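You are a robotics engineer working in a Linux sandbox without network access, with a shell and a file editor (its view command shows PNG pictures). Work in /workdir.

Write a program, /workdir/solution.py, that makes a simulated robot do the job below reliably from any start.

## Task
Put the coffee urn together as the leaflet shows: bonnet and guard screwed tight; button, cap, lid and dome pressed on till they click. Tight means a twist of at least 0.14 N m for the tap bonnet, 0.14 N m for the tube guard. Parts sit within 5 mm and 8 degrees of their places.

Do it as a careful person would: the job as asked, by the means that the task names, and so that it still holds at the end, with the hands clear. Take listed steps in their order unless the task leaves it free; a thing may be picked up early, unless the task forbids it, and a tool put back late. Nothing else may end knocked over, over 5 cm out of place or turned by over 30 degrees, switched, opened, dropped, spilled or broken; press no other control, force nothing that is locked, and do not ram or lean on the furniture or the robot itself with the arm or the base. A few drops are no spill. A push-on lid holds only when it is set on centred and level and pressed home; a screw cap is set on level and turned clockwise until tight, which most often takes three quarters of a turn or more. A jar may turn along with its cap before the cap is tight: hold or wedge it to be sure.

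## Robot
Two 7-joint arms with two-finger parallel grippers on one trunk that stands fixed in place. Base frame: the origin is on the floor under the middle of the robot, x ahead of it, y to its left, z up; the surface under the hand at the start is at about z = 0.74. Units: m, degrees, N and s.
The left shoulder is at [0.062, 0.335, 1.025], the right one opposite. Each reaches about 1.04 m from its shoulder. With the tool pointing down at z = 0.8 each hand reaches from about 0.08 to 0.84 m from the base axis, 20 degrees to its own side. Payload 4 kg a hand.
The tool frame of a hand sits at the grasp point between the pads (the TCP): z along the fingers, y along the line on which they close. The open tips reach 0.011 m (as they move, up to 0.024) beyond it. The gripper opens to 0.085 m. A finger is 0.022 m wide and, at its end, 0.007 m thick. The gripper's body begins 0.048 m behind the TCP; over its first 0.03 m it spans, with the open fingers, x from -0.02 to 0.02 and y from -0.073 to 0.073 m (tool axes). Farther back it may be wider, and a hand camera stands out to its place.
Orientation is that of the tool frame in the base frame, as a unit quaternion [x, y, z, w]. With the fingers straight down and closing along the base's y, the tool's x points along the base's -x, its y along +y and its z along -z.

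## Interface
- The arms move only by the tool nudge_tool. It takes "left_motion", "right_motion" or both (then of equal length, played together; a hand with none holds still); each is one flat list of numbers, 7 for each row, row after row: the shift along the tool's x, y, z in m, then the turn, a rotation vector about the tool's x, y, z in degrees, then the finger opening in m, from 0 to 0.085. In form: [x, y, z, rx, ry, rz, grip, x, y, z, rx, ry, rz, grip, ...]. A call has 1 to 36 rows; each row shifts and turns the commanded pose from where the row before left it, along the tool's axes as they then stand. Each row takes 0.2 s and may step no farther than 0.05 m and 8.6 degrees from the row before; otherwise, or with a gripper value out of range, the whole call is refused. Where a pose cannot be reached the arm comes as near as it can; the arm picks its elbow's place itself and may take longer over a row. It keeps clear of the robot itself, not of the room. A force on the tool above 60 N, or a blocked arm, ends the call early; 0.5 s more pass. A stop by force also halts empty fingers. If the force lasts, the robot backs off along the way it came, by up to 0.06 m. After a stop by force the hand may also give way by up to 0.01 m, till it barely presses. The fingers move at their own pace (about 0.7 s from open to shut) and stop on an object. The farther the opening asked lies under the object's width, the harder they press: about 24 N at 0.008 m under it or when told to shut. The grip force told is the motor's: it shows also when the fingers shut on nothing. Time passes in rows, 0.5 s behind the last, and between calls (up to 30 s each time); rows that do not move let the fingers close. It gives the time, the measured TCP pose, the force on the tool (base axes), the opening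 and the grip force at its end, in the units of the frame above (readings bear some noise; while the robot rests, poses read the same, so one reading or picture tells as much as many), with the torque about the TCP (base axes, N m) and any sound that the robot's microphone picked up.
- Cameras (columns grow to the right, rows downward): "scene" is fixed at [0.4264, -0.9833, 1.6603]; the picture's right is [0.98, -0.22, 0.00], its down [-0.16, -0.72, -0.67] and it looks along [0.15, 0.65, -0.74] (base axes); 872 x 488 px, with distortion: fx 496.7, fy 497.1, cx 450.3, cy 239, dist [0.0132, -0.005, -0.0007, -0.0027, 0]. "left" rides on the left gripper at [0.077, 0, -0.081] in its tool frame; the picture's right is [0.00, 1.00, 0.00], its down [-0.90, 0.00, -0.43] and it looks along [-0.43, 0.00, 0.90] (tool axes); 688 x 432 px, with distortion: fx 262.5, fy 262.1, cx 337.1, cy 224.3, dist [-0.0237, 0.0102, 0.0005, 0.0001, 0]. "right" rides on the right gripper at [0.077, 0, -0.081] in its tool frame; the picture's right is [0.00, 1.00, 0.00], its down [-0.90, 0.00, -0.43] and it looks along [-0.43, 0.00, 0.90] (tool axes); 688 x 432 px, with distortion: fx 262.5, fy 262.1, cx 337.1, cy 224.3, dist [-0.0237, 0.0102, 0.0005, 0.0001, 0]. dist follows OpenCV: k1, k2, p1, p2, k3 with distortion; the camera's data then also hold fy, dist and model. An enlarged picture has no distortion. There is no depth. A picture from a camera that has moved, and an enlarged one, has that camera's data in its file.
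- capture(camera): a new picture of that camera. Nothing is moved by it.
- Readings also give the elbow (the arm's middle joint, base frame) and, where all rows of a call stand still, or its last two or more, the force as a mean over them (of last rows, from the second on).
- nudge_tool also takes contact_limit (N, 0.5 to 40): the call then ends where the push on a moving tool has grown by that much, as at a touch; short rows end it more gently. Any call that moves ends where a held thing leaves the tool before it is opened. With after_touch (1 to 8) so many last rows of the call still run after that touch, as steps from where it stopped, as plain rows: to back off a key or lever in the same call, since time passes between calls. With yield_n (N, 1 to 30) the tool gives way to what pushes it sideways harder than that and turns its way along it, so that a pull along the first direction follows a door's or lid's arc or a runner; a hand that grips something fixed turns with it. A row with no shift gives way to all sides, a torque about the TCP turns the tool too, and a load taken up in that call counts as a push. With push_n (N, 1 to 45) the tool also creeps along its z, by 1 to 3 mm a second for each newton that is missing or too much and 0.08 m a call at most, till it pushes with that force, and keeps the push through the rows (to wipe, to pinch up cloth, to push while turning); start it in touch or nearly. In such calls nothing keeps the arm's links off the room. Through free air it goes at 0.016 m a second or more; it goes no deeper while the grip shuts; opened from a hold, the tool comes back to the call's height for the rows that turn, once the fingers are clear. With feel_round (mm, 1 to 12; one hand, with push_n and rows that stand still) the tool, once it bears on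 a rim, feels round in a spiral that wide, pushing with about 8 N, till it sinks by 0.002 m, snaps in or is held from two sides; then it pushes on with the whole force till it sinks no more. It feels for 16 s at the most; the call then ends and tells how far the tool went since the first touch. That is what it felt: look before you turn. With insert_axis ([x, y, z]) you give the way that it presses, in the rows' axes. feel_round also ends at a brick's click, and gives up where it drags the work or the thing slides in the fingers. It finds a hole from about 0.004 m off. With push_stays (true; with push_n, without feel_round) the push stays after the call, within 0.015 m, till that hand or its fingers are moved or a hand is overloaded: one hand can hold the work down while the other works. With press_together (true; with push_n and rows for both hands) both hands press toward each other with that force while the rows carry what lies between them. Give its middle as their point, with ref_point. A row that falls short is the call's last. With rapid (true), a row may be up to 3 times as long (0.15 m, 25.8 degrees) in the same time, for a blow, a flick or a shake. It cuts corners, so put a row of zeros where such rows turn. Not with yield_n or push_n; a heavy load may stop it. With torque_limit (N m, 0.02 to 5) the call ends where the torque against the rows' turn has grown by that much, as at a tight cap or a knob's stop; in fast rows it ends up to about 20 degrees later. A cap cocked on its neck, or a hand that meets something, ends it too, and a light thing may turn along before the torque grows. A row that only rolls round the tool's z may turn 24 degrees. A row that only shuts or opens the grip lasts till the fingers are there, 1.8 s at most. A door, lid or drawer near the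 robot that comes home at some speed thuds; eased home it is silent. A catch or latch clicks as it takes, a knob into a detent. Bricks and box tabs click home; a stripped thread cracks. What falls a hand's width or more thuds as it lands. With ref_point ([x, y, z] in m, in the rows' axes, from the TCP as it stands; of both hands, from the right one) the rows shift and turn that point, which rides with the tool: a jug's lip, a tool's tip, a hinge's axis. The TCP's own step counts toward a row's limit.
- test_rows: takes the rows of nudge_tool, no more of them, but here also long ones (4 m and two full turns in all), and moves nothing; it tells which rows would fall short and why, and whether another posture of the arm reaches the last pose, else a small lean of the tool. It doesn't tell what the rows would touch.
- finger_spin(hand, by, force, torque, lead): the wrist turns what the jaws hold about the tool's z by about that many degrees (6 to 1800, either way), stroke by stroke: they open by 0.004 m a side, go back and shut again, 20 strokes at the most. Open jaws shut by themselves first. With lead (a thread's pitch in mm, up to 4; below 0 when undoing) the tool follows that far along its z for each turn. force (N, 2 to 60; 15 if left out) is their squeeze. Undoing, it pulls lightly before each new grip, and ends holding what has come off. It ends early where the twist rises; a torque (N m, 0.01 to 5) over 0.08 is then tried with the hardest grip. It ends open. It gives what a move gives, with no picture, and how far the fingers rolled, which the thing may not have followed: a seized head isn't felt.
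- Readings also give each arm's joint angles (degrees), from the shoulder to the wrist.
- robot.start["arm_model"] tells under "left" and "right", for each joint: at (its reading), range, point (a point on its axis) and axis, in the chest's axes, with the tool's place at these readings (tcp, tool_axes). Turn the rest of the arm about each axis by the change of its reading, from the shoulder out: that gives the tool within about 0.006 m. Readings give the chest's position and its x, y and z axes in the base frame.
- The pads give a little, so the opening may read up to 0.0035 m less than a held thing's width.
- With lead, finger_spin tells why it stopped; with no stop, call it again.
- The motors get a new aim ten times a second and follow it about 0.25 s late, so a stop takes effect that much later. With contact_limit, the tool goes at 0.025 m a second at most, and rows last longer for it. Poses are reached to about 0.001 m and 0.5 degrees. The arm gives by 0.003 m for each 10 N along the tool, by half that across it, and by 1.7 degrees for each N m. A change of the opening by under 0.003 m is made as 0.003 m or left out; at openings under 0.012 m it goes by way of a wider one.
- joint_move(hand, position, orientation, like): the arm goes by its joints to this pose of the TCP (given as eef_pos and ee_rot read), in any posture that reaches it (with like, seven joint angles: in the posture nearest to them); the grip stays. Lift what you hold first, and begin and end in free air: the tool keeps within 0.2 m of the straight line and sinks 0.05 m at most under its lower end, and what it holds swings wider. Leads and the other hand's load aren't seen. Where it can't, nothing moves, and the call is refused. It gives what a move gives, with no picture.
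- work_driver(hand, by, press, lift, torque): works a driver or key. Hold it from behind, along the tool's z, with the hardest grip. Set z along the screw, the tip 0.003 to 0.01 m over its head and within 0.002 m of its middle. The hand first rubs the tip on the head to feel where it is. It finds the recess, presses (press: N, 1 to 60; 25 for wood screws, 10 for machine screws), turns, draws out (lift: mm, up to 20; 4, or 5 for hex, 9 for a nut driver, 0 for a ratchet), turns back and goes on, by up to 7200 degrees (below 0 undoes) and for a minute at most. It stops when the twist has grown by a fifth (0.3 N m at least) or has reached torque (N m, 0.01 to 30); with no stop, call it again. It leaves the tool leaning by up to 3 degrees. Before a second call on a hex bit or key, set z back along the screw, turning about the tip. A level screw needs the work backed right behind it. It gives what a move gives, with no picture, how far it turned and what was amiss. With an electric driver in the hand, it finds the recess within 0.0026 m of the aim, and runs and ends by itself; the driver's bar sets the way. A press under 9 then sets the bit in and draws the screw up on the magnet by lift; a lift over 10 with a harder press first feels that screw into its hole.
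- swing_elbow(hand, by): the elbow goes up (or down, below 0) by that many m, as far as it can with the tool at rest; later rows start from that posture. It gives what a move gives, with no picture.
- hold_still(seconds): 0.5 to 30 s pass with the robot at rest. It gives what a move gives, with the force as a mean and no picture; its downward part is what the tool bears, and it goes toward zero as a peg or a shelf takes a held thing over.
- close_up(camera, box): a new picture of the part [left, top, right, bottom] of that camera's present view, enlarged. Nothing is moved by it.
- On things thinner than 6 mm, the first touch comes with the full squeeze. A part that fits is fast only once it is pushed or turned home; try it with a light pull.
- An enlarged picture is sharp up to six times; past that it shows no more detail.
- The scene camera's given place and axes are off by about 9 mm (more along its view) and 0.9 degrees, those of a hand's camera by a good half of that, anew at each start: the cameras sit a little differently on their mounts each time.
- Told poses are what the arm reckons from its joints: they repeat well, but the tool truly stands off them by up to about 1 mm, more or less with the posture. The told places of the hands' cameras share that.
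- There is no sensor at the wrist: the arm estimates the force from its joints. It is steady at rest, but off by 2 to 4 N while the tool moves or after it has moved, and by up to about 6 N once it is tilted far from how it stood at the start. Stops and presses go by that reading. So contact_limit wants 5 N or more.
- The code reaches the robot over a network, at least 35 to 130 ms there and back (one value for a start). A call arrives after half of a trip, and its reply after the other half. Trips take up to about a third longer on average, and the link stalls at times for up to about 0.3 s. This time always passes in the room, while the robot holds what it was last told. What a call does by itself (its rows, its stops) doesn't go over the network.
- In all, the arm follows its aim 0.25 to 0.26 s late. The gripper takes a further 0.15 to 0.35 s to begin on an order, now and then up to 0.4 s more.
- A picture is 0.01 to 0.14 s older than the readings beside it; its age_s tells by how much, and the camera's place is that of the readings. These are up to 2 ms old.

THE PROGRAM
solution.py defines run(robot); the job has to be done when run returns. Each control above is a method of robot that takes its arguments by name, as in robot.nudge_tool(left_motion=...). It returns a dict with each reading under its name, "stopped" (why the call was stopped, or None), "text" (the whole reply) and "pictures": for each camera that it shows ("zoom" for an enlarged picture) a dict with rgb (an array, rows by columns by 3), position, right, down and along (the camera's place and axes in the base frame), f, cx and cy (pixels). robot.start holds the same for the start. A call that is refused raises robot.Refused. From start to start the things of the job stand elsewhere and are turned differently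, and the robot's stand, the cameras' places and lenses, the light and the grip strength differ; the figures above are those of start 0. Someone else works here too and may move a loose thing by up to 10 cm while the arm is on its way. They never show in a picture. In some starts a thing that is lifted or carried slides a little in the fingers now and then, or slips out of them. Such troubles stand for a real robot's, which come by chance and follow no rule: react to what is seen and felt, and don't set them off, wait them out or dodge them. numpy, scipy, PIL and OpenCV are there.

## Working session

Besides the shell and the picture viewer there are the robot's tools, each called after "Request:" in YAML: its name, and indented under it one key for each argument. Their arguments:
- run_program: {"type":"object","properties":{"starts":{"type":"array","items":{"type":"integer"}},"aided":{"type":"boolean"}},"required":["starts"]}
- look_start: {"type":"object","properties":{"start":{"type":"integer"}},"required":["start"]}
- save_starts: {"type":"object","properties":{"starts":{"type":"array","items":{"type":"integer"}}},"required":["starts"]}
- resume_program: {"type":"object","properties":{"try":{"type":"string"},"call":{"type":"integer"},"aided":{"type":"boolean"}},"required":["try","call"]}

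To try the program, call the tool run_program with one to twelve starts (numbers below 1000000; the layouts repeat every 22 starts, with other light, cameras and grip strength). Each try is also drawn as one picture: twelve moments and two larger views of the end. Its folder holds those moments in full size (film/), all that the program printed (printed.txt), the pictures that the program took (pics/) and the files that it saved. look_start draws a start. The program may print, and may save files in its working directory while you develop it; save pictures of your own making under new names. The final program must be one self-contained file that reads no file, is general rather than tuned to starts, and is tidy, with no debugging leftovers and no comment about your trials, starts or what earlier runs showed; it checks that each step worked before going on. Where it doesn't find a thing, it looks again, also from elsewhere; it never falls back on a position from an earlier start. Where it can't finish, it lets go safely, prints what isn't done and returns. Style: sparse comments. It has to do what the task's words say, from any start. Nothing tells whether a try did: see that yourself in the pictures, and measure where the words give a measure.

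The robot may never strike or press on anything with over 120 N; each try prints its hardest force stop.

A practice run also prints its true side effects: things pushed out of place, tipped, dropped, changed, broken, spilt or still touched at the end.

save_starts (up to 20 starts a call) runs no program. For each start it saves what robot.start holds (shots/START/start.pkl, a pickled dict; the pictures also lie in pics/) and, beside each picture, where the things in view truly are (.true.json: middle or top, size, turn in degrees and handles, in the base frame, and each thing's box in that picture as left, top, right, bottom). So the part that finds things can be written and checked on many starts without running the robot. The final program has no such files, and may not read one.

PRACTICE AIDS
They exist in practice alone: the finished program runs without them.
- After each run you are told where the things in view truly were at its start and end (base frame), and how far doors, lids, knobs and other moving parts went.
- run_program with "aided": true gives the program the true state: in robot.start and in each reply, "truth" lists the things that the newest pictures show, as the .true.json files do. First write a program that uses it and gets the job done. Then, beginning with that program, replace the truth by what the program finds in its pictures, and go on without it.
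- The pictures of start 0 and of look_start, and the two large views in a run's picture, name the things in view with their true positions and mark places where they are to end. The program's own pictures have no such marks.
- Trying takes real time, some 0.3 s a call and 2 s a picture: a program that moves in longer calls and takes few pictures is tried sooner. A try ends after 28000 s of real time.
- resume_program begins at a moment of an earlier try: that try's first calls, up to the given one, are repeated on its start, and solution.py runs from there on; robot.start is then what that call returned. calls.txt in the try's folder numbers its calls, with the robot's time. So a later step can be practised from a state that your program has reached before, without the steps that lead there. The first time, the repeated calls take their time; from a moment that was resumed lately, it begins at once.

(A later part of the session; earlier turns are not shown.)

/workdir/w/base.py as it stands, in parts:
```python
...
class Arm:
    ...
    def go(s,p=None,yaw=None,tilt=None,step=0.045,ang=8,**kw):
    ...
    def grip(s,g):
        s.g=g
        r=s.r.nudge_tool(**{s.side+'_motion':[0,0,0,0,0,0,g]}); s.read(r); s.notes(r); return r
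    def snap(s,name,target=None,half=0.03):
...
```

```bash
cd /workdir; head -c 7000 runs/008_start4/printed.txt
```

```text
tap plunger
   over bottom 107.8 [ 0.4609 -0.0509] F [ 1.1 -0.5  1.6] T [ 0.03 -0.06  0.13] w 0.0069 t 19.3
   NOTE stopped in row 16 (right hand): the force on the tool changed by as much as was asked
   touch bottom 79.2 [ 0.4608 -0.0503] F [ 1.8 -0.3  4.3] T [0.05 0.34 0.06] w 0.0069 t 23.3
       [('tap plunger', [0.461, -0.051, 0.843], 0)]
tap bonnet
   over bottom 137.4 [ 0.4605 -0.0516] F [ 1.5 -0.5  1.7] T [ 0.04 -0.03 -0.17] w 0.0327 t 39.5
   NOTE stopped in row 20 (right hand): the force on the tool changed by as much as was asked
   touch bottom 102.3 [ 0.4601 -0.0512] F [-0.2  0.3  1.2] T [-0.13 -0.14 -0.09] w 0.0327 t 44.2
   NOTE fingers rolled: 720.0
   NOTE strokes: 5
   spun bottom 99.8 [ 0.4592 -0.0519] F [ 1.8 -0.4  1.2] T [-0.01 -0.02 -0.06] w 0.0485 t 94.7
[  50.6   35.9   24.9   94.5  -18.    53.3 -109. ] [[ 0.0014 -1.      0.0028]
 [-1.     -0.0014  0.0028]
 [-0.0028 -0.0028 -1.    ]]
       [('tap plunger', [0.46, -0.052, 0.843], 0), ('tap bonnet', [0.46, -0.052, 0.845], 0)]
tap button
   over bottom 137.3 [ 0.4598 -0.0513] F [ 1.  -0.2  2.8] T [ 0.01 -0.11 -0.07] w 0.0238 t 113.9
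   touch bottom 119.6 [ 0.461  -0.0514] F [0.8 1.7 3.4] T [-0.31 -0.12 -0.06] w 0.0238 t 116.5
   push6 bottom 118.8 [ 0.4606 -0.0513] F [-0.3  0.7  6.9] T [-0.21 -0.07 -0.06] w 0.0238 t 118.3
       [('urn body', [0.578, -0.051, 0.842], 0)]
   NOTE heard: snap
   push9 bottom 117.2 [ 0.4597 -0.0519] F [-2.4 -1.4  8.1] T [-0.16  0.02 -0.09] w 0.0238 t 120.1
       [('urn body', [0.578, -0.051, 0.842], 1)]
   push12 bottom 114.7 [ 0.4577 -0.0511] F [-6.1 -2.6  9.5] T [ 0.17  0.21 -0.03] w 0.0238 t 121.9
       [('urn body', [0.576, -0.051, 0.842], 2)]
   push16 bottom 111.5 [ 0.4553 -0.0507] F [-10.3  -4.1  15.6] T [ 0.24  0.32 -0.01] w 0.0238 t 123.7
       [('urn body', [0.573, -0.051, 0.842], 3)]
   push20 bottom 109.3 [ 0.4537 -0.0504] F [-13.6  -3.2  19.4] T [0.13 0.18 0.01] w 0.0238 t 125.5
       [('urn body', [0.571, -0.051, 0.842], 4)]
       [('tap plunger', [0.46, -0.051, 0.843], 0), ('tap bonnet', [0.46, -0.051, 0.845], 0), ('tap button', [0.46, -0.051, 0.867], 0)]
sight tube
   over bottom 111.6 [ 0.521  -0.0509] F [0.2 0.4 2. ] T [ 0.   -0.09 -0.11] w 0.0099 t 145.5
   NOTE stopped in row 11 (right hand): the force on the tool changed by as much as was asked
   touch bottom 96.3 [ 0.5207 -0.0508] F [ 1.4 -0.4  1.3] T [0.08 0.07 0.06] w 0.0099 t 148.4
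       [('sight tube', [0.521, -0.051, 0.878], 0)]
   NOTE right hand out of reach, approached as far as the arm can: row 11 (row 11: joint 6 at its end (1 is at the shoulder); short by 0.024 m and 3.0 degrees)
guard 0.0221
   NOTE right hand out of reach, approached as far as the arm can: row 12 (row 12: joint 4 at its end (1 is at the shoulder); short by 0.004 m and 3.0 degrees)
   NOTE right hand out of reach, approached as far as the arm can: row 1 (row 1: joint 4 at its end (1 is at the shoulder); short by 0.022 m and 0.0 degrees)
   NOTE right hand out of reach, approached as far as the arm can: row 8 (row 8: joint 4, 7 at its end (1 is at the shoulder); short by 0.004 m and 0.0 degrees)
[ 0.0088 -0.0048  0.0358]
   NOTE right hand out of reach, approached as far as the arm can: row 1 (row 1: joint 4, 7 at its end (1 is at the shoulder); short by 0.024 m and 0.0 degrees)
{'name': 'tube guard', 'centre': [0.407, -0.448, 0.752], 'size': [0.026, 0.026, 0.088], 'yaw': -53.0, 'tilt': 92, 'foot_top_z': [0.738, 0.767]}
tube guard
   over bottom 186.2 [ 0.5209 -0.051 ] F [ 1.  -0.2  1.4] T [-0.02  0.1   0.08] w 0.0129 t 188.8
   touch bottom 88.2 [ 0.5207 -0.0517] F [ 2.2 -1.   0.7] T [ 0.09  0.12 -0.03] w 0.0129 t 199.9
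   NOTE fingers rolled: 620.0
   NOTE strokes: 4
   NOTE stopped: the grip shut on nothing
   spun bottom 89.4 [ 0.5118 -0.0438] F [2.3 1.3 2.1] T [-0.27  0.14 -0.06] w 0.0 t 262.8
       [('sight tube', [0.516, -0.025, 0.878], 0)]
guard cap
   over bottom 190.9 [ 0.5214 -0.0512] F [ 0.6 -1.7  2.4] T [ 0.31 -0.05 -0.03] w 0.029 t 283.2
   touch bottom 169.3 [ 0.5212 -0.0509] F [ 1.4 -0.1  2.6] T [ 0.02  0.11 -0.02] w 0.029 t 286.0
   push6 bottom 162.6 [ 0.5207 -0.0513] F [ 1.1 -0.5  1.2] T [0.1  0.03 0.08] w 0.029 t 287.8
       [('urn body', [0.572, -0.037, 0.842], 0)]
   push9 bottom 161.1 [ 0.5214 -0.0511] F [-1.2 -2.3  9.6] T [ 0.1  -0.19  0.01] w 0.029 t 289.6
       [('urn body', [0.572, -0.037, 0.842], 0)]
   push12 bottom 160.9 [ 0.5215 -0.0512] F [-0.6 -2.7 10.7] T [ 0.12 -0.26 -0.05] w 0.029 t 291.4
       [('urn body', [0.572, -0.037, 0.842], 0)]
   push16 bottom 160.7 [ 0.5216 -0.0512] F [-3.2 -4.5 15.7] T [ 0.2  -0.47 -0.04] w 0.029 t 293.2
       [('urn body', [0.572, -0.037, 0.842], 0)]
   push20 bottom 160.4 [ 0.5217 -0.051 ] F [-4.6 -5.2 19.6] T [ 0.2  -0.61 -0.05] w 0.029 t 295.0
       [('urn body', [0.572, -0.037, 0.842], 0)]
   NOTE heard: thud
       []
pump stem
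   NOTE right hand out of reach, approached as far as the arm can: row 5 (row 5: joint 6 at its end (1 is at the shoulder); short by 0.004 m and 0.0 degrees)
   over bottom 79.1 [ 0.6334 -0.0493] F [-0.2  0.4  8.6] T [ 0.05  0.01 -0.15] w 0.0079 t 312.5
   NOTE stopped in row 3 (right hand): the force on the tool changed by as much as was asked
   touch bottom 79.2 [ 0.6335 -0.0501] F [1.5 0.6 2.4] T [-0.11  0.01 -0.17] w 0.0079 t 313.8
       [('pump stem', [0.624, -0.047, 0.872], 0)]
spacer sleeve
   over bottom 195.8 [ 0.6334 -0.0498] F [ 1.8 -0.1  7.3] T [-0.11  0.12  0.03] w 0.0182 t 331.9
   NOTE stopped in row 4 (right hand): the force on the tool changed by as much as was asked
   touch bottom 195.7 [ 0.6339 -0.0497] F [ 1.1 -0.5  0.7] T [ 0.06 -0.08 -0.09] w 0.0182 t 333.4
   NOTE heard: thud
       [('pump stem', [0.624, -0.047, 0.872], 0)]
coffee basket
   NOTE left hand out of reach, approached as far as the arm can: row 12 (row 12: joint 4 at its end (1 is at the shoulder); short by 0.018 m and 4.0 degrees)
   NOTE left hand out of reach, approached as far as the arm can: row 5 (row 5: joint 4 at its end (1 is at the shoulder); short by 0.033 m and 0.0 degrees)
   NOTE left hand out of reach, approached as far as the arm can: row 2 (row 2: joint 4 at its end (1 is at the shoulder); short by 0.021 m and 0.0 degrees)
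   NOTE left hand out of reach, approached as far as the arm can: row 1 (row 1: joint 4 at its end (1 is at the shoulder); short by 0.007 m and 0.0 degrees)
   over bottom 207.1 [ 0.631  -0.0503] F [ 2.4  1.2 -1.7] T [ 0.12 -0.07  0.02] w 0.0149 t 355.8
   NOTE stopped in row 8 (left hand): the force on the tool changed by as much as was asked
   touch bottom 199.1 [ 0.6344 -0.0466] F [2.7 2.2 1.8] T [ 0.06  0.   -0.05] w 0.0149 t 358.0
   NOTE heard: thud
       []
spreader plate
   NOTE left hand out of reach, approached as far as the arm can: row 10 (row 10: joint 4 at its end (1 is at the shoulder); short by 0.016 m and 0.0 degrees)
   over bottom 205.1 [ 0.6339 -0.0515] F [0.1 1.7 1. ] T [-0.22  0.08 -0.05] w 0.0195 t 377.0
   NOTE stopped in row 5 (left hand): the force on the tool 
```

```bash
cd /workdir; sed -n 18,32p runs/008_start4/calls.txt | tr '\n' ';'; cat w/base.py > solution.py; cat >> solution.py <<'E'
def run(robot):
    A=Arm(robot,'right'); A.g=0.024
    def st(tag):
        tr=[(t['centre'][2],t['yaw']) for t in A.last.get('truth',[]) if t['name'] in('tap bonnet','urn body')]
        print('%s yaw %.0f bottom %.1f'%(tag,A.yaw,(A.p[2]-0.0235-0.003-0.74)*1000),A.p[:2],'F',A.F,'T',A.T,'w',A.w,tr)
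    st('start'); p=A.p.copy(); hit=0
    for s in range(9):
        for i in range(3):
            A.go([p[0],p[1],A.p[2]],yaw=A.yaw-40,ang=8,torque_limit=0.2+0.1*hit,push_n=4); st('turn')
            if A.last['stopped']: hit+=1
            if hit>3: break
        A.grip(0.042); st('open'); 
        if hit>3: break
        A.go([p[0],p[1],A.p[2]],yaw=90); A.grip(0.024); st('shut')
    A.go(A.p+[0,0,0.06]); A.snap('end',[p[0],p[1],0.85],0.03)
E
```

```text
18 30.8 s nudge_tool;19 32.0 s nudge_tool;20 33.7 s nudge_tool;21 35.7 s nudge_tool;22 37.7 s nudge_tool;23 38.7 s nudge_tool;24 39.5 s nudge_tool;25 44.2 s nudge_tool;26 94.7 s finger_spin;27 96.0 s nudge_tool;28 97.2 s nudge_tool;29 97.3 s close_up;30 98.6 s nudge_tool;31 104.2 s nudge_tool;32 105.8 s nudge_tool;
```

Request:
resume_program:
  try: "008_start4"
  call: 25
  aided: true

```text
start 4: the program crashed; ended at 159 s after 55 calls; force stops 0; side effects: urn bonnet is still touched; picture: runs/009_start4/film.png
truly, at the start (base frame, m): urn body middle [0.58, -0.05, 0.842], turned -90.0 degrees; tap plunger middle [0.389, 0.062, 0.765], turned -100.0 degrees; sight tube middle [0.668, -0.364, 0.787], turned -68.0 degrees; pump stem middle [0.565, -0.242, 0.804], turned 37.0 degrees; spacer sleeve middle [0.461, -0.388, 0.75], turned 93.0 degrees; coffee basket middle [0.738, 0.172, 0.76], turned 107.0 degrees; spreader plate middle [0.63, 0.359, 0.749], turned 82.0 degrees; tap bonnet middle [0.672, -0.258, 0.747], turned -95.0 degrees; tap button middle [0.455, -0.207, 0.749], turned 115.0 degrees; tube guard middle [0.54, -0.488, 0.752], turned -64.0 degrees; guard cap middle [0.542, -0.355, 0.747], turned -140.0 degrees; urn lid middle [0.472, 0.292, 0.76], turned 177.0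 degrees; lid dome middle [0.387, -0.094, 0.754], turned -17.0 degrees; tube holder middle [0.668, -0.364, 0.751], turned -68.0 degrees
truly, at the end (base frame, m): urn body middle [0.574, -0.052, 0.868], turned -94.0 degrees; tap plunger middle [0.46, -0.047, 0.899], turned -105.0 degrees; sight tube middle [0.668, -0.364, 0.787], turned -68.0 degrees; pump stem middle [0.565, -0.242, 0.804], turned 37.0 degrees; spacer sleeve middle [0.461, -0.388, 0.75], turned 93.0 degrees; coffee basket middle [0.738, 0.172, 0.76], turned 107.0 degrees; spreader plate middle [0.63, 0.359, 0.749], turned 82.0 degrees; tap bonnet middle [0.459, -0.046, 0.899], turned -55.0 degrees; tap button middle [0.455, -0.207, 0.749], turned 115.0 degrees; tube guard middle [0.54, -0.488, 0.752], turned -64.0 degrees; guard cap middle [0.542, -0.355, 0.747], turned -140.0 degrees; urn lid middle [0.472, 0.292, 0.76], turned 177.0 degrees; lid dome middle [0.387, -0.094, 0.754], turned -17.0 degrees; tube holder middle [0.668, -0.364, 0.751], turned -68.0 degrees
 2.  -0.9  2.7] T [ 0.18  0.25 -0.11] w 0.0327 [(0.842, -90.0), (0.844, -90.0)]
turn yaw 50 bottom 90.1 [ 0.4595 -0.0506] F [-1.8  1.4  1.5] T [ 0.08 -0.05 -0.06] w 0.0327 [(0.842, -90.0), (0.844, -130.0)]
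turn yaw 10 bottom 89.8 [ 0.4594 -0.0511] F [-3.7  1.7  2.5] T [-0.12 -0.08 -0.05] w 0.0327 [(0.842, -90.0), (0.844, -170.0)]
turn yaw -30 bottom 89.4 [ 0.4593 -0.052 ] F [-3.1  0.9  5. ] T [ 0.15  0.21 -0.13] w 0.0327 [(0.842, -90.0), (0.844, 150.0)]
open yaw -30 bottom 89.4 [ 0.4594 -0.052 ] F [ 1.3 -0.2  1.8] T [ 0.01  0.   -0.14] w 0.0422 [(0.842, -90.0), (0.844, 150.0)]
shut yaw 90 bottom 89.3 [ 0.4592 -0.0523] F [-4.8  0.6  3.4] T [ 0.    0.17 -0.03] w 0.0327 [(0.842, -90.0), (0.844, 150.0)]
turn yaw 50 bottom 88.9 [ 0.4592 -0.0512] F [-6.3 -1.5  3.7] T [-0.02  0.17  0.07] w 0.0327 [(0.842, -90.0), (0.844, 110.0)]
turn yaw 10 bottom 88.7 [ 0.4594 -0.0502] F [-5.9  0.4  2.3] T [0.13 0.39 0.07] w 0.0327 [(0.843, -90.0), (0.844, 70.0)]
turn yaw -29 bottom 88.6 [ 0.4596 -0.0508] F [-8.   0.5  5.9] T [ 0.04  0.19 -0.16] w 0.0327 [(0.842, -90.0), (0.843, 30.0)]
open yaw -29 bottom 88.6 [ 0.4595 -0.0508] F [ 0.3 -0.6  2.5] T [ 0.15  0.01 -0.16] w 0.0416 [(0.842, -90.0), (0.843, 30.0)]
shut yaw 89 bottom 88.8 [ 0.4596 -0.0529] F [-10.9   0.    6.3] T [ 0.06 -0.07 -0.08] w 0.0327 [(0.842, -88.0), (0.844, 64.0)]
turn yaw 49 bottom 88.7 [ 0.4633 -0.0531] F [-6.3 -3.   4.8] T [ 0.16  0.08 -0.01] w 0.0327 [(0.842, -88.0), (0.843, 24.0)]
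turn yaw 9 bottom 88.4 [ 0.464  -0.0516] F [-0.8 -2.2  1.2] T [-0.13 -0.04 -0.08] w 0.0327 [(0.842, -90.0), (0.843, -17.0)]
turn yaw -31 bottom 87.8 [ 0.4609 -0.0495] F [ 3.1 -1.5  2.9] T [ 0.04 -0.32  0.06] w 0.0327 [(0.842, -92.0), (0.842, -57.0)]
open yaw -31 bottom 86.5 [ 0.4601 -0.0499] F [ 1.1 -0.4  1.9] T [ 0.1  -0.02  0.14] w 0.0422 [(0.842, -92.0), (0.843, -57.0)]
shut yaw 90 bottom 87.4 [ 0.4582 -0.0511] F [-2.2  0.3  4.7] T [-0.07  0.08 -0.06] w 0.0327 [(0.842, -92.0), (0.843, -57.0)]
Traceback (most recent call last):
  File "solution.py", line 71, in run
    A.go(A.p+[0,0,0.06]); A.snap('end',[p[0],p[1],0.85],0.03)
                          ~~~~~~^^^^^^^^^^^^^^^^^^^^^^^^^^^^^
  File "solution.py", line 47, in snap
    k=s.r.start['pictures'][s.side]
      ~~~~~~~~~~~~~~~~~~~~~^^^^^^^^
KeyError: 'right'
```

```bash
cd /workdir; ls runs; cat runs/009*/printed.txt | head -20
```

```text
002_start0
003_start0
004_start4
005_start4
006_start4
007_start4
008_start4
009_start4
start yaw 90 bottom 102.2 [ 0.4602 -0.0514] F [-0.2  0.3  1.2] T [-0.13 -0.14 -0.09] w 0.0327 [(0.842, -90.0), (0.85, -96.0)]
turn yaw 50 bottom 99.5 [ 0.4603 -0.0516] F [ 1.  -0.8  3.1] T [ 0.07  0.12 -0.01] w 0.0327 [(0.842, -90.0), (0.847, -136.0)]
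turn yaw 10 bottom 99.3 [ 0.4605 -0.052 ] F [ 1.8 -1.1  1.1] T [ 0.22  0.02 -0.09] w 0.0327 [(0.842, -90.0), (0.847, -176.0)]
turn yaw -30 bottom 99.2 [ 0.4605 -0.0522] F [ 1.5 -2.6  1.9] T [-0.34 -0.08  0.  ] w 0.0327 [(0.842, -90.0), (0.847, 144.0)]
open yaw -30 bottom 98.2 [ 0.4601 -0.0509] F [ 2.1 -0.7  2.5] T [ 0.07  0.14 -0.08] w 0.0422 [(0.842, -90.0), (0.847, 143.0)]
shut yaw 90 bottom 98.8 [ 0.4602 -0.0512] F [ 0.7 -1.6  0.5] T [ 0.15 -0.13 -0.05] w 0.0327 [(0.842, -90.0), (0.847, 143.0)]
turn yaw 50 bottom 98.6 [ 0.4607 -0.0513] F [1.4 0.1 4.2] T [-0.13  0.04  0.01] w 0.0327 [(0.842, -90.0), (0.847, 103.0)]
turn yaw 10 bottom 98.1 [ 0.4609 -0.0515] F [ 3.9 -1.6  3.4] T [ 0.    0.12 -0.02] w 0.0327 [(0.842, -90.0), (0.846, 63.0)]
turn yaw -30 bottom 97.1 [ 0.46   -0.0515] F [ 3.5 -1.   3.7] T [-0.07 -0.15 -0.14] w 0.0327 [(0.842, -90.0), (0.845, 23.0)]
open yaw -30 bottom 96.2 [ 0.4589 -0.0514] F [0.9 0.3 1.4] T [ 0.    0.   -0.07] w 0.0419 [(0.842, -90.0), (0.846, 23.0)]
shut yaw 90 bottom 96.1 [ 0.46   -0.0508] F [-0.8  1.   1.9] T [-0.13  0.19 -0.08] w 0.0327 [(0.842, -90.0), (0.846, 23.0)]
turn yaw 50 bottom 95.9 [ 0.4603 -0.0511] F [-2.4 -1.5  1.5] T [ 0.39 -0.14 -0.12] w 0.0327 [(0.842, -90.0), (0.846, -17.0)]
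turn yaw 10 bottom 95.7 [ 0.4603 -0.0516] F [-0.9  0.7  0.8] T [0.07 0.21 0.02] w 0.0327 [(0.842, -90.0), (0.846, -57.0)]
turn yaw -30 bottom 95.5 [ 0.4603 -0.0518] F [-3.4 -0.1  4.3] T [ 0.31 -0.32  0.13] w 0.0327 [(0.842, -90.0), (0.846, -97.0)]
open yaw -30 bottom 95.6 [ 0.4604 -0.0519] F [ 0.1 -0.2  1.7] T [ 0.04 -0.22  0.06] w 0.0422 [(0.842, -90.0), (0.846, -97.0)]
shut yaw 90 bottom 94.0 [ 0.4602 -0.0518] F [-2.5  0.3  2.6] T [ 0.23  0.1  -0.07] w 0.0327 [(0.842, -90.0), (0.846, -98.0)]
   NOTE stopped in row 6 (right hand): the torque grew by the amount asked; the commanded pose is now the measured one
turn yaw 58 bottom 93.8 [ 0.4602 -0.0518] F [-1.4 -0.1  0.8] T [ 0.16 -0.02  0.1 ] w 0.0327 [(0.842, -90.0), (0.846, -130.0)]
turn yaw 18 bottom 93.6 [ 0.4599 -0.0516] F [ 0.3 -0.4  2.5] T [ 0.3   0.17 -0.05] w 0.0327 [(0.842, -90.0), (0.846, -170.0)]
turn yaw -22 bottom 93.5 [ 0.4596 -0.0513] F [-0.7 -0.6  5.5] T [ 0.34  0.04 -0.14] w 0.0327 [(0.842, -90.0), (0.845, 150.0)]
```

```bash
cd /workdir; ls; ls w; cat w/base.py; cat w/vis.py; cat w/shapes.py
```

```text
pics
runs
shots
solution.py
start0
w
base.py
cal.py
dev.py
leaf.png
leaf.py
m1.png
m2.png
m3.png
m4.npy
meas.py
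meas2.py
mont.py
pk.py
sc0.png
sc12.png
sc16.png
sc4.png
sc8.png
shapes.py
vis.py
import time, pickle
import numpy as np, cv2
from scipy.spatial.transform import Rotation as Rot
np.set_printoptions(precision=4, suppress=True, linewidth=160)
def frame(yaw,tilt=0):
    """yaw: azimuth of the camera side; tilt>0: fingers lean toward the camera side (camera on top)"""
    return Rot.from_euler('ZY',[yaw,-tilt],degrees=True).as_matrix()@np.diag([1.,-1,-1])
CAM=np.array([0.077,0,-0.081])
class Arm:
    def __init__(s,robot,side):
        s.r=robot; s.side=side; s.read(robot.start); s.g=0.085
        s.S=np.array([0.062,0.335 if side=='left' else -0.335,1.025])
        yaw=np.degrees(np.arctan2(-s.R[0,1]*-1,s.R[1,1]*-1))
        tilt=np.degrees(np.arcsin(s.R[2,0]))
        az=s.az(s.p); q7=s.q[6]
        rel=az+(q7 if side=="right" else -q7); s.yaw=rel+(yaw-rel+180)%360-180; s.tilt=tilt
    def az(s,p): return np.degrees(np.arctan2(p[1]-s.S[1],p[0]-s.S[0]))
    def read(s,r):
        s.last=r
        s.p=np.array(r[s.side+'_eef_pos']); s.R=Rot.from_quat(r[s.side+'_ee_rot']).as_matrix()
        s.q=np.array(r[s.side+'_joint angles']); s.F=np.array(r[s.side+'_wrist_force']); s.w=r[s.side+'_gripper_width']; s.T=np.array(r[s.side+'_torque'])
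    def go(s,p=None,yaw=None,tilt=None,step=0.045,ang=8,**kw):
        p=s.p if p is None else np.array(p,float); yaw=s.yaw if yaw is None else yaw; tilt=s.tilt if tilt is None else tilt
        n=int(max(1,np.ceil(np.linalg.norm(p-s.p)/step),np.ceil(np.hypot(yaw-s.yaw,tilt-s.tilt)/(ang-0.5))))
        rows=[];pc,Rc=s.p,s.R
        for i in range(1,n+1):
            pn=s.p+(p-s.p)*i/n; Rn=frame(s.yaw+(yaw-s.yaw)*i/n,s.tilt+(tilt-s.tilt)*i/n)
            rows+=list(Rc.T@(pn-pc))+list(Rot.from_matrix(Rc.T@Rn).as_rotvec(degrees=True))+[s.g]; pc,Rc=pn,Rn
        rows=[float(x) for x in rows]
        for i in range(0,len(rows),252):
            r=s.r.nudge_tool(**{s.side+'_motion':rows[i:i+252]},**kw); s.read(r)
            if r['stopped']: break
        y=np.degrees(np.arctan2(s.R[0,1],-s.R[1,1])); s.yaw=yaw+(y-yaw+180)%360-180; s.tilt=np.degrees(np.arctan2(s.R[2,0],-s.R[2,2]))
        s.notes(r)
        return r
    def notes(s,r):
        for l in r['text'].split('\n'):
            if not l.startswith(('left_','right_','chest','clock')) and 'joints allow' not in l: print('   NOTE',l.replace('; the commanded pose now lies on the row\'s line, as far along as the tool got',''))
    def grip(s,g):
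        s.g=g
        r=s.r.nudge_tool(**{s.side+'_motion':[0,0,0,0,0,0,g]}); s.read(r); s.notes(r); return r
    def snap(s,name,target=None,half=0.03):
        if target is None: r=s.r.capture(camera=s.side); pic=r['pictures'][s.side]
        else:
            R=s.R; c=s.p+R@CAM; d=R.T@(np.array(target)-c)
            x,y,z=d[1],-0.9026*d[0]-0.4305*d[2],-0.4305*d[0]+0.9026*d[2]
            k=s.r.start['pictures'][s.side]
            u,v=k['cx']+k['f']*x/z,k['cy']+k['f']*y/z; h=min(216,max(36,k['f']*half/z)); u=np.clip(u,h*688/432,688-h*688/432); v=np.clip(v,h,432-h)
            r=s.r.close_up(camera=s.side,box=[max(0,u-h*688/432),max(0,v-h),min(688,u+h*688/432),min(432,v+h)]); pic=r['pictures']['zoom']
        pickle.dump(dict(pic=pic,p=s.p,R=s.R,w=s.w,truth=r.get('truth')),open(name+'.pkl','wb'))
        return r
    def look(s,target,dist,yaw,tilt=0,off=0):
        R=frame(yaw,tilt)
        a=np.radians(25.5+off)
        c=np.array(target)-R@np.array([-np.sin(a),0,np.cos(a)])*dist
        return s.go(c-R@CAM,yaw,tilt)
import numpy as np, cv2
from scipy.optimize import least_squares
from scipy.spatial.transform import Rotation as Rot
np.set_printoptions(precision=4, suppress=True, linewidth=160)
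UP=np.array([0,0,1.])
def rot(v): return cv2.Rodrigues(np.asarray(v,float))[0]
def unit(v): return v/np.linalg.norm(v,axis=-1,keepdims=True)
def upright(axis):
    n=np.cross(UP,axis); s=np.linalg.norm(n)
    return rot((n/s if s>1e-9 else np.array([1.,0,0]))*np.arctan2(s,axis[2]))
class Shape:
    def __init__(s,prof):
        s.prof=np.array(prof,float)/1000
        s.radius,s.height=s.prof.max(0)
    def hides(s,P,eye):
        d=unit(eye-P); dz=np.where(np.abs(d[:,2])<1e-3,1e-3,d[:,2])[:,None]
        (r0,z0),(dr,dh)=s.prof[:-1].T,np.diff(s.prof,axis=0).T
        t0,t1=(z0-P[:,2:])/dz,dh/dz
        ax,ay,bx,by=P[:,:1]+t0*d[:,:1],P[:,1:2]+t0*d[:,1:2],t1*d[:,:1],t1*d[:,1:2]
        a,b,c=bx*bx+by*by-dr*dr+1e-18,ax*bx+ay*by-r0*dr,ax*ax+ay*ay-r0*r0
        q=b*b-a*c; root=np.sqrt(np.maximum(q,0)); hit=False
        for u in ((-b-root)/a,(-b+root)/a):
            hit=hit|((q>0)&(u>=0)&(u<=1)&(t0+u*t1>0))
        return hit.any(1)
    def outline(s,eye,step,ids=False):
        P,T,O,I=[],[],[],[]
        seg=unit(np.diff(s.prof,axis=0)); nrm=seg[:,::-1]*[1,-1]
        for i,(r,z) in enumerate(s.prof[1:-1]):
            a=np.linspace(0,2*np.pi,int(np.clip(2*np.pi*r/step,12,120)),endpoint=False)
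            e=np.c_[np.cos(a),np.sin(a),0*a]; n=unit(nrm[i]+nrm[i+1])
            p=e*r+UP*z; t=np.cross(UP,e)
            f=[((eye-p)*(e*m[0]+UP*m[1])).sum(1)>0 for m in nrm[i:i+2]]
            keep=f[0]!=f[1] if seg[i]@seg[i+1]>0.8 else f[0]|f[1]
            P.append(p[keep]);T.append(t[keep]);O.append((e*n[0]+UP*n[1])[keep]);I.append(np.c_[a,a*0+i+1][keep])
        rho,phi=np.hypot(*eye[:2]),np.arctan2(eye[1],eye[0])
        for i,((r,z),n) in enumerate(zip(s.prof,nrm)):
            d=s.prof[i+1]-s.prof[i]; L=np.hypot(*d)
            c=(r*n[0]-(eye[2]-z)*n[1])/(rho*n[0]+1e-12)
            if n[0]>0.2 and abs(c)<1 and L>step:
                u=(np.arange(int(L/step))+0.5)/int(L/step)
                for a in (phi+np.arccos(c),phi-np.arccos(c)):
                    e=np.array([np.cos(a),np.sin(a),0])
                    P.append((r+u*d[0])[:,None]*e+(z+u*d[1])[:,None]*UP);T.append(np.tile(e*d[0]/L+UP*d[1]/L,(len(u),1)));O.append(np.tile(e*n[0]+UP*n[1],(len(u),1)));I.append(np.c_[u*0+a,i+u])
        P,T,O,I=map(np.vstack,(P,T,O,I))
        v=~s.hides(P+O*1e-4,eye)
        return (P[v],T[v],I[v]) if ids else (P[v],T[v])
class View:
    def __init__(s,pic):
        s.rgb=pic['rgb']; s.f=pic['f']; s.centre=np.array([pic['cx'],pic['cy']])-0.5
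        if 'dist' in pic:
            K=np.array([[pic['f'],0,pic['cx']],[0,pic['fy'],pic['cy']],[0,0,1]]); K2=K.copy();K2[1,1]=s.f
            s.rgb=cv2.undistort(s.rgb,K,np.array(pic['dist'],float),None,K2)
        s.R0=Rot.from_matrix(np.array([pic['right'],pic['down'],pic['along']]).T).as_matrix(); s.c0=np.array(pic['position'])
        lab=cv2.cvtColor(s.rgb.astype(np.float32)/255,cv2.COLOR_RGB2Lab)*np.float32([1,1.5,1.5])
        lab=cv2.GaussianBlur(lab,(0,0),0.9)
        s.gx,s.gy=cv2.Sobel(lab,-1,1,0)/8,cv2.Sobel(lab,-1,0,1)/8
        s.mount(np.zeros(6))
    def mount(s,m):
        s.R=s.R0@rot(m[3:]); s.eye=s.c0+s.R0@m[:3]
    def project(s,P):
        c=(P-s.eye)@s.R
        return s.f*c[...,:2]/np.maximum(c[...,2:],1e-3)+s.centre
    def inside(s,uv,m=3):
        h,w=s.rgb.shape[:2]
        return (uv[...,0]>m)&(uv[...,0]<w-1-m)&(uv[...,1]>m)&(uv[...,1]<h-1-m)
    def match(s,uv,n,win):
        k=np.arange(-win-0.5,win+0.6,0.5); q=(uv[:,None]+n[:,None]*k[:,None]).astype(np.float32)
        gx,gy=(cv2.remap(g,q,None,cv2.INTER_CUBIC,borderMode=cv2.BORDER_REPLICATE) for g in (s.gx,s.gy))
        nx,ny=n[:,None,:1],n[:,None,1:]
        g=np.linalg.norm(gx*nx+gy*ny,axis=2); t=np.linalg.norm(gx*ny-gy*nx,axis=2)
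        l,m,r=g[:,:-2],g[:,1:-1],g[:,2:]
        w=np.where((m>l)&(m>=r)&(m>2*t[:,1:-1]),m/(m+3)*np.exp(-(k[1:-1]/win)**2),0)
        j=w.argmax(1); i=np.arange(len(j)); l,m,r=l[i,j],m[i,j],r[i,j]
        d=k[1:-1][j]+0.25*(l-r)/np.minimum(l-2*m+r,-1e-9)
        ok=(w[i,j]>0)&(m>0.6)
        return np.where(ok,d,0),np.where(ok,m/(m+2),0)
PROF={
'guard cap':[(0,8),(11.3,8),(11.3,0),(14,0),(14.5,0.5),(14.5,7.5),(14,8),(14.5,8.5),(14.5,12),(11,15),(0,15)],
'tap bonnet':[(4,15),(4,9),(12,9),(12,0),(15.5,0),(16.2,0.8),(16.2,14.2),(15.5,15),(4,15),(4,14)],
'spacer sleeve':[(4.5,20),(4.5,0),(8,0),(8.75,0.75),(8.75,19.25),(8,20),(4.5,20),(4.5,19)],
'tap button':[(0,10),(3.7,10),(3.7,0),(10.5,0),(11,0.5),(11,10),(12,11),(12,15.5),(8,19),(0,19)],
'lid dome':[(0,0),(6.5,0),(7.5,1),(7.5,8),(12,8),(14,14),(14,22),(10.5,28),(0,28)],
'sight tube':[(0,0),(4,0),(5,1),(5,84),(4,85),(0,85)],
'pump stem':[(0,0),(18,0),(20,2),(20,6),(4,16),(4,48),(9,48),(9,51),(4,51),(4,126),(2.5,128),(0,128)],
'tap plunger':[(0,0),(6.5,0),(8,2),(8,20),(3.5,20),(3.5,48.5),(2.2,50),(0,50)],
'urn lid':[(0,8),(64,8),(64,0),(66.5,0),(68,2),(68,7),(73,7),(73,10),(15,24),(15,40),(8,40),(8,30),(0,30)],
'spreader plate':[(4.5,19),(4.5,0),(58,0),(58,3),(9.5,3),(9.5,19),(4.5,19),(4.5,18)],
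'coffee basket':[(4.5,40),(4.5,0),(56,0),(58,2),(58,40),(56.5,40),(56.5,3),(8,3),(8,40),(4.5,40),(4.5,39)],
}
PROF.update({'guard cap': [(0, 8), (11.5, 8), (11.5, 0), (14.1, 0), (14.7, 0.6), (14.7, 8), (14.6, 12), (11, 15), (0, 15)], 'tap bonnet': [(4.3, 15), (4.3, 9), (12, 9), (12, 0), (15.5, 0), (16.2, 0.7), (16.2, 14.3), (15.5, 15), (4.3, 15), (4.3, 14)], 'spacer sleeve': [(4.6, 20), (4.6, 0), (8.3, 0), (8.85, 0.6), (8.85, 19.4), (8.3, 20), (4.6, 20), (4.6, 19)], 'tap button': [(0, 10), (3.9, 10), (3.9, 0), (10.4, 0), (11, 0.6), (11, 10), (12, 12), (12, 16), (8, 19), (0, 19)], 'lid dome': [(0, 0), (6.5, 0), (7.5, 1.5), (7.5, 8), (11.7, 8), (14, 12.3), (14, 22), (11, 28), (0, 28)], 'tap plunger': [(0, 0), (6.8, 0), (8, 2), (8, 20), (3.5, 20), (3.5, 48), (2.3, 50), (0, 50)]})
PROF.update({'tap bonnet':[(4.2,15),(4.2,9),(11.9,9),(11.9,0),(15.6,0),(16.3,0.6),(16.3,14.3),(15.7,15),(4.2,15),(4.2,14)],
'sight tube':[(0,0),(3.8,0),(5,1.5),(5,84.5),(4.5,85),(0,85)],
'pump stem':[(0,0),(18.3,0),(20,2),(20,6.7),(4,15.2),(4,49),(9,49),(9,52),(4,52),(4,125.7),(2.5,128),(0,128)],
'urn lid':[(0,8),(64,8),(64,0),(66.5,0),(68,2),(68,7),(73,7),(73,10),(50,20),(15,25.3),(15,40),(8.2,40),(8.2,30),(0,30)],
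'coffee basket':[(4.5,40),(4.5,0),(56,0),(58,2),(58,40),(56.7,40),(56.7,3),(8,3),(8,40),(4.5,40),(4.5,39)]})
```

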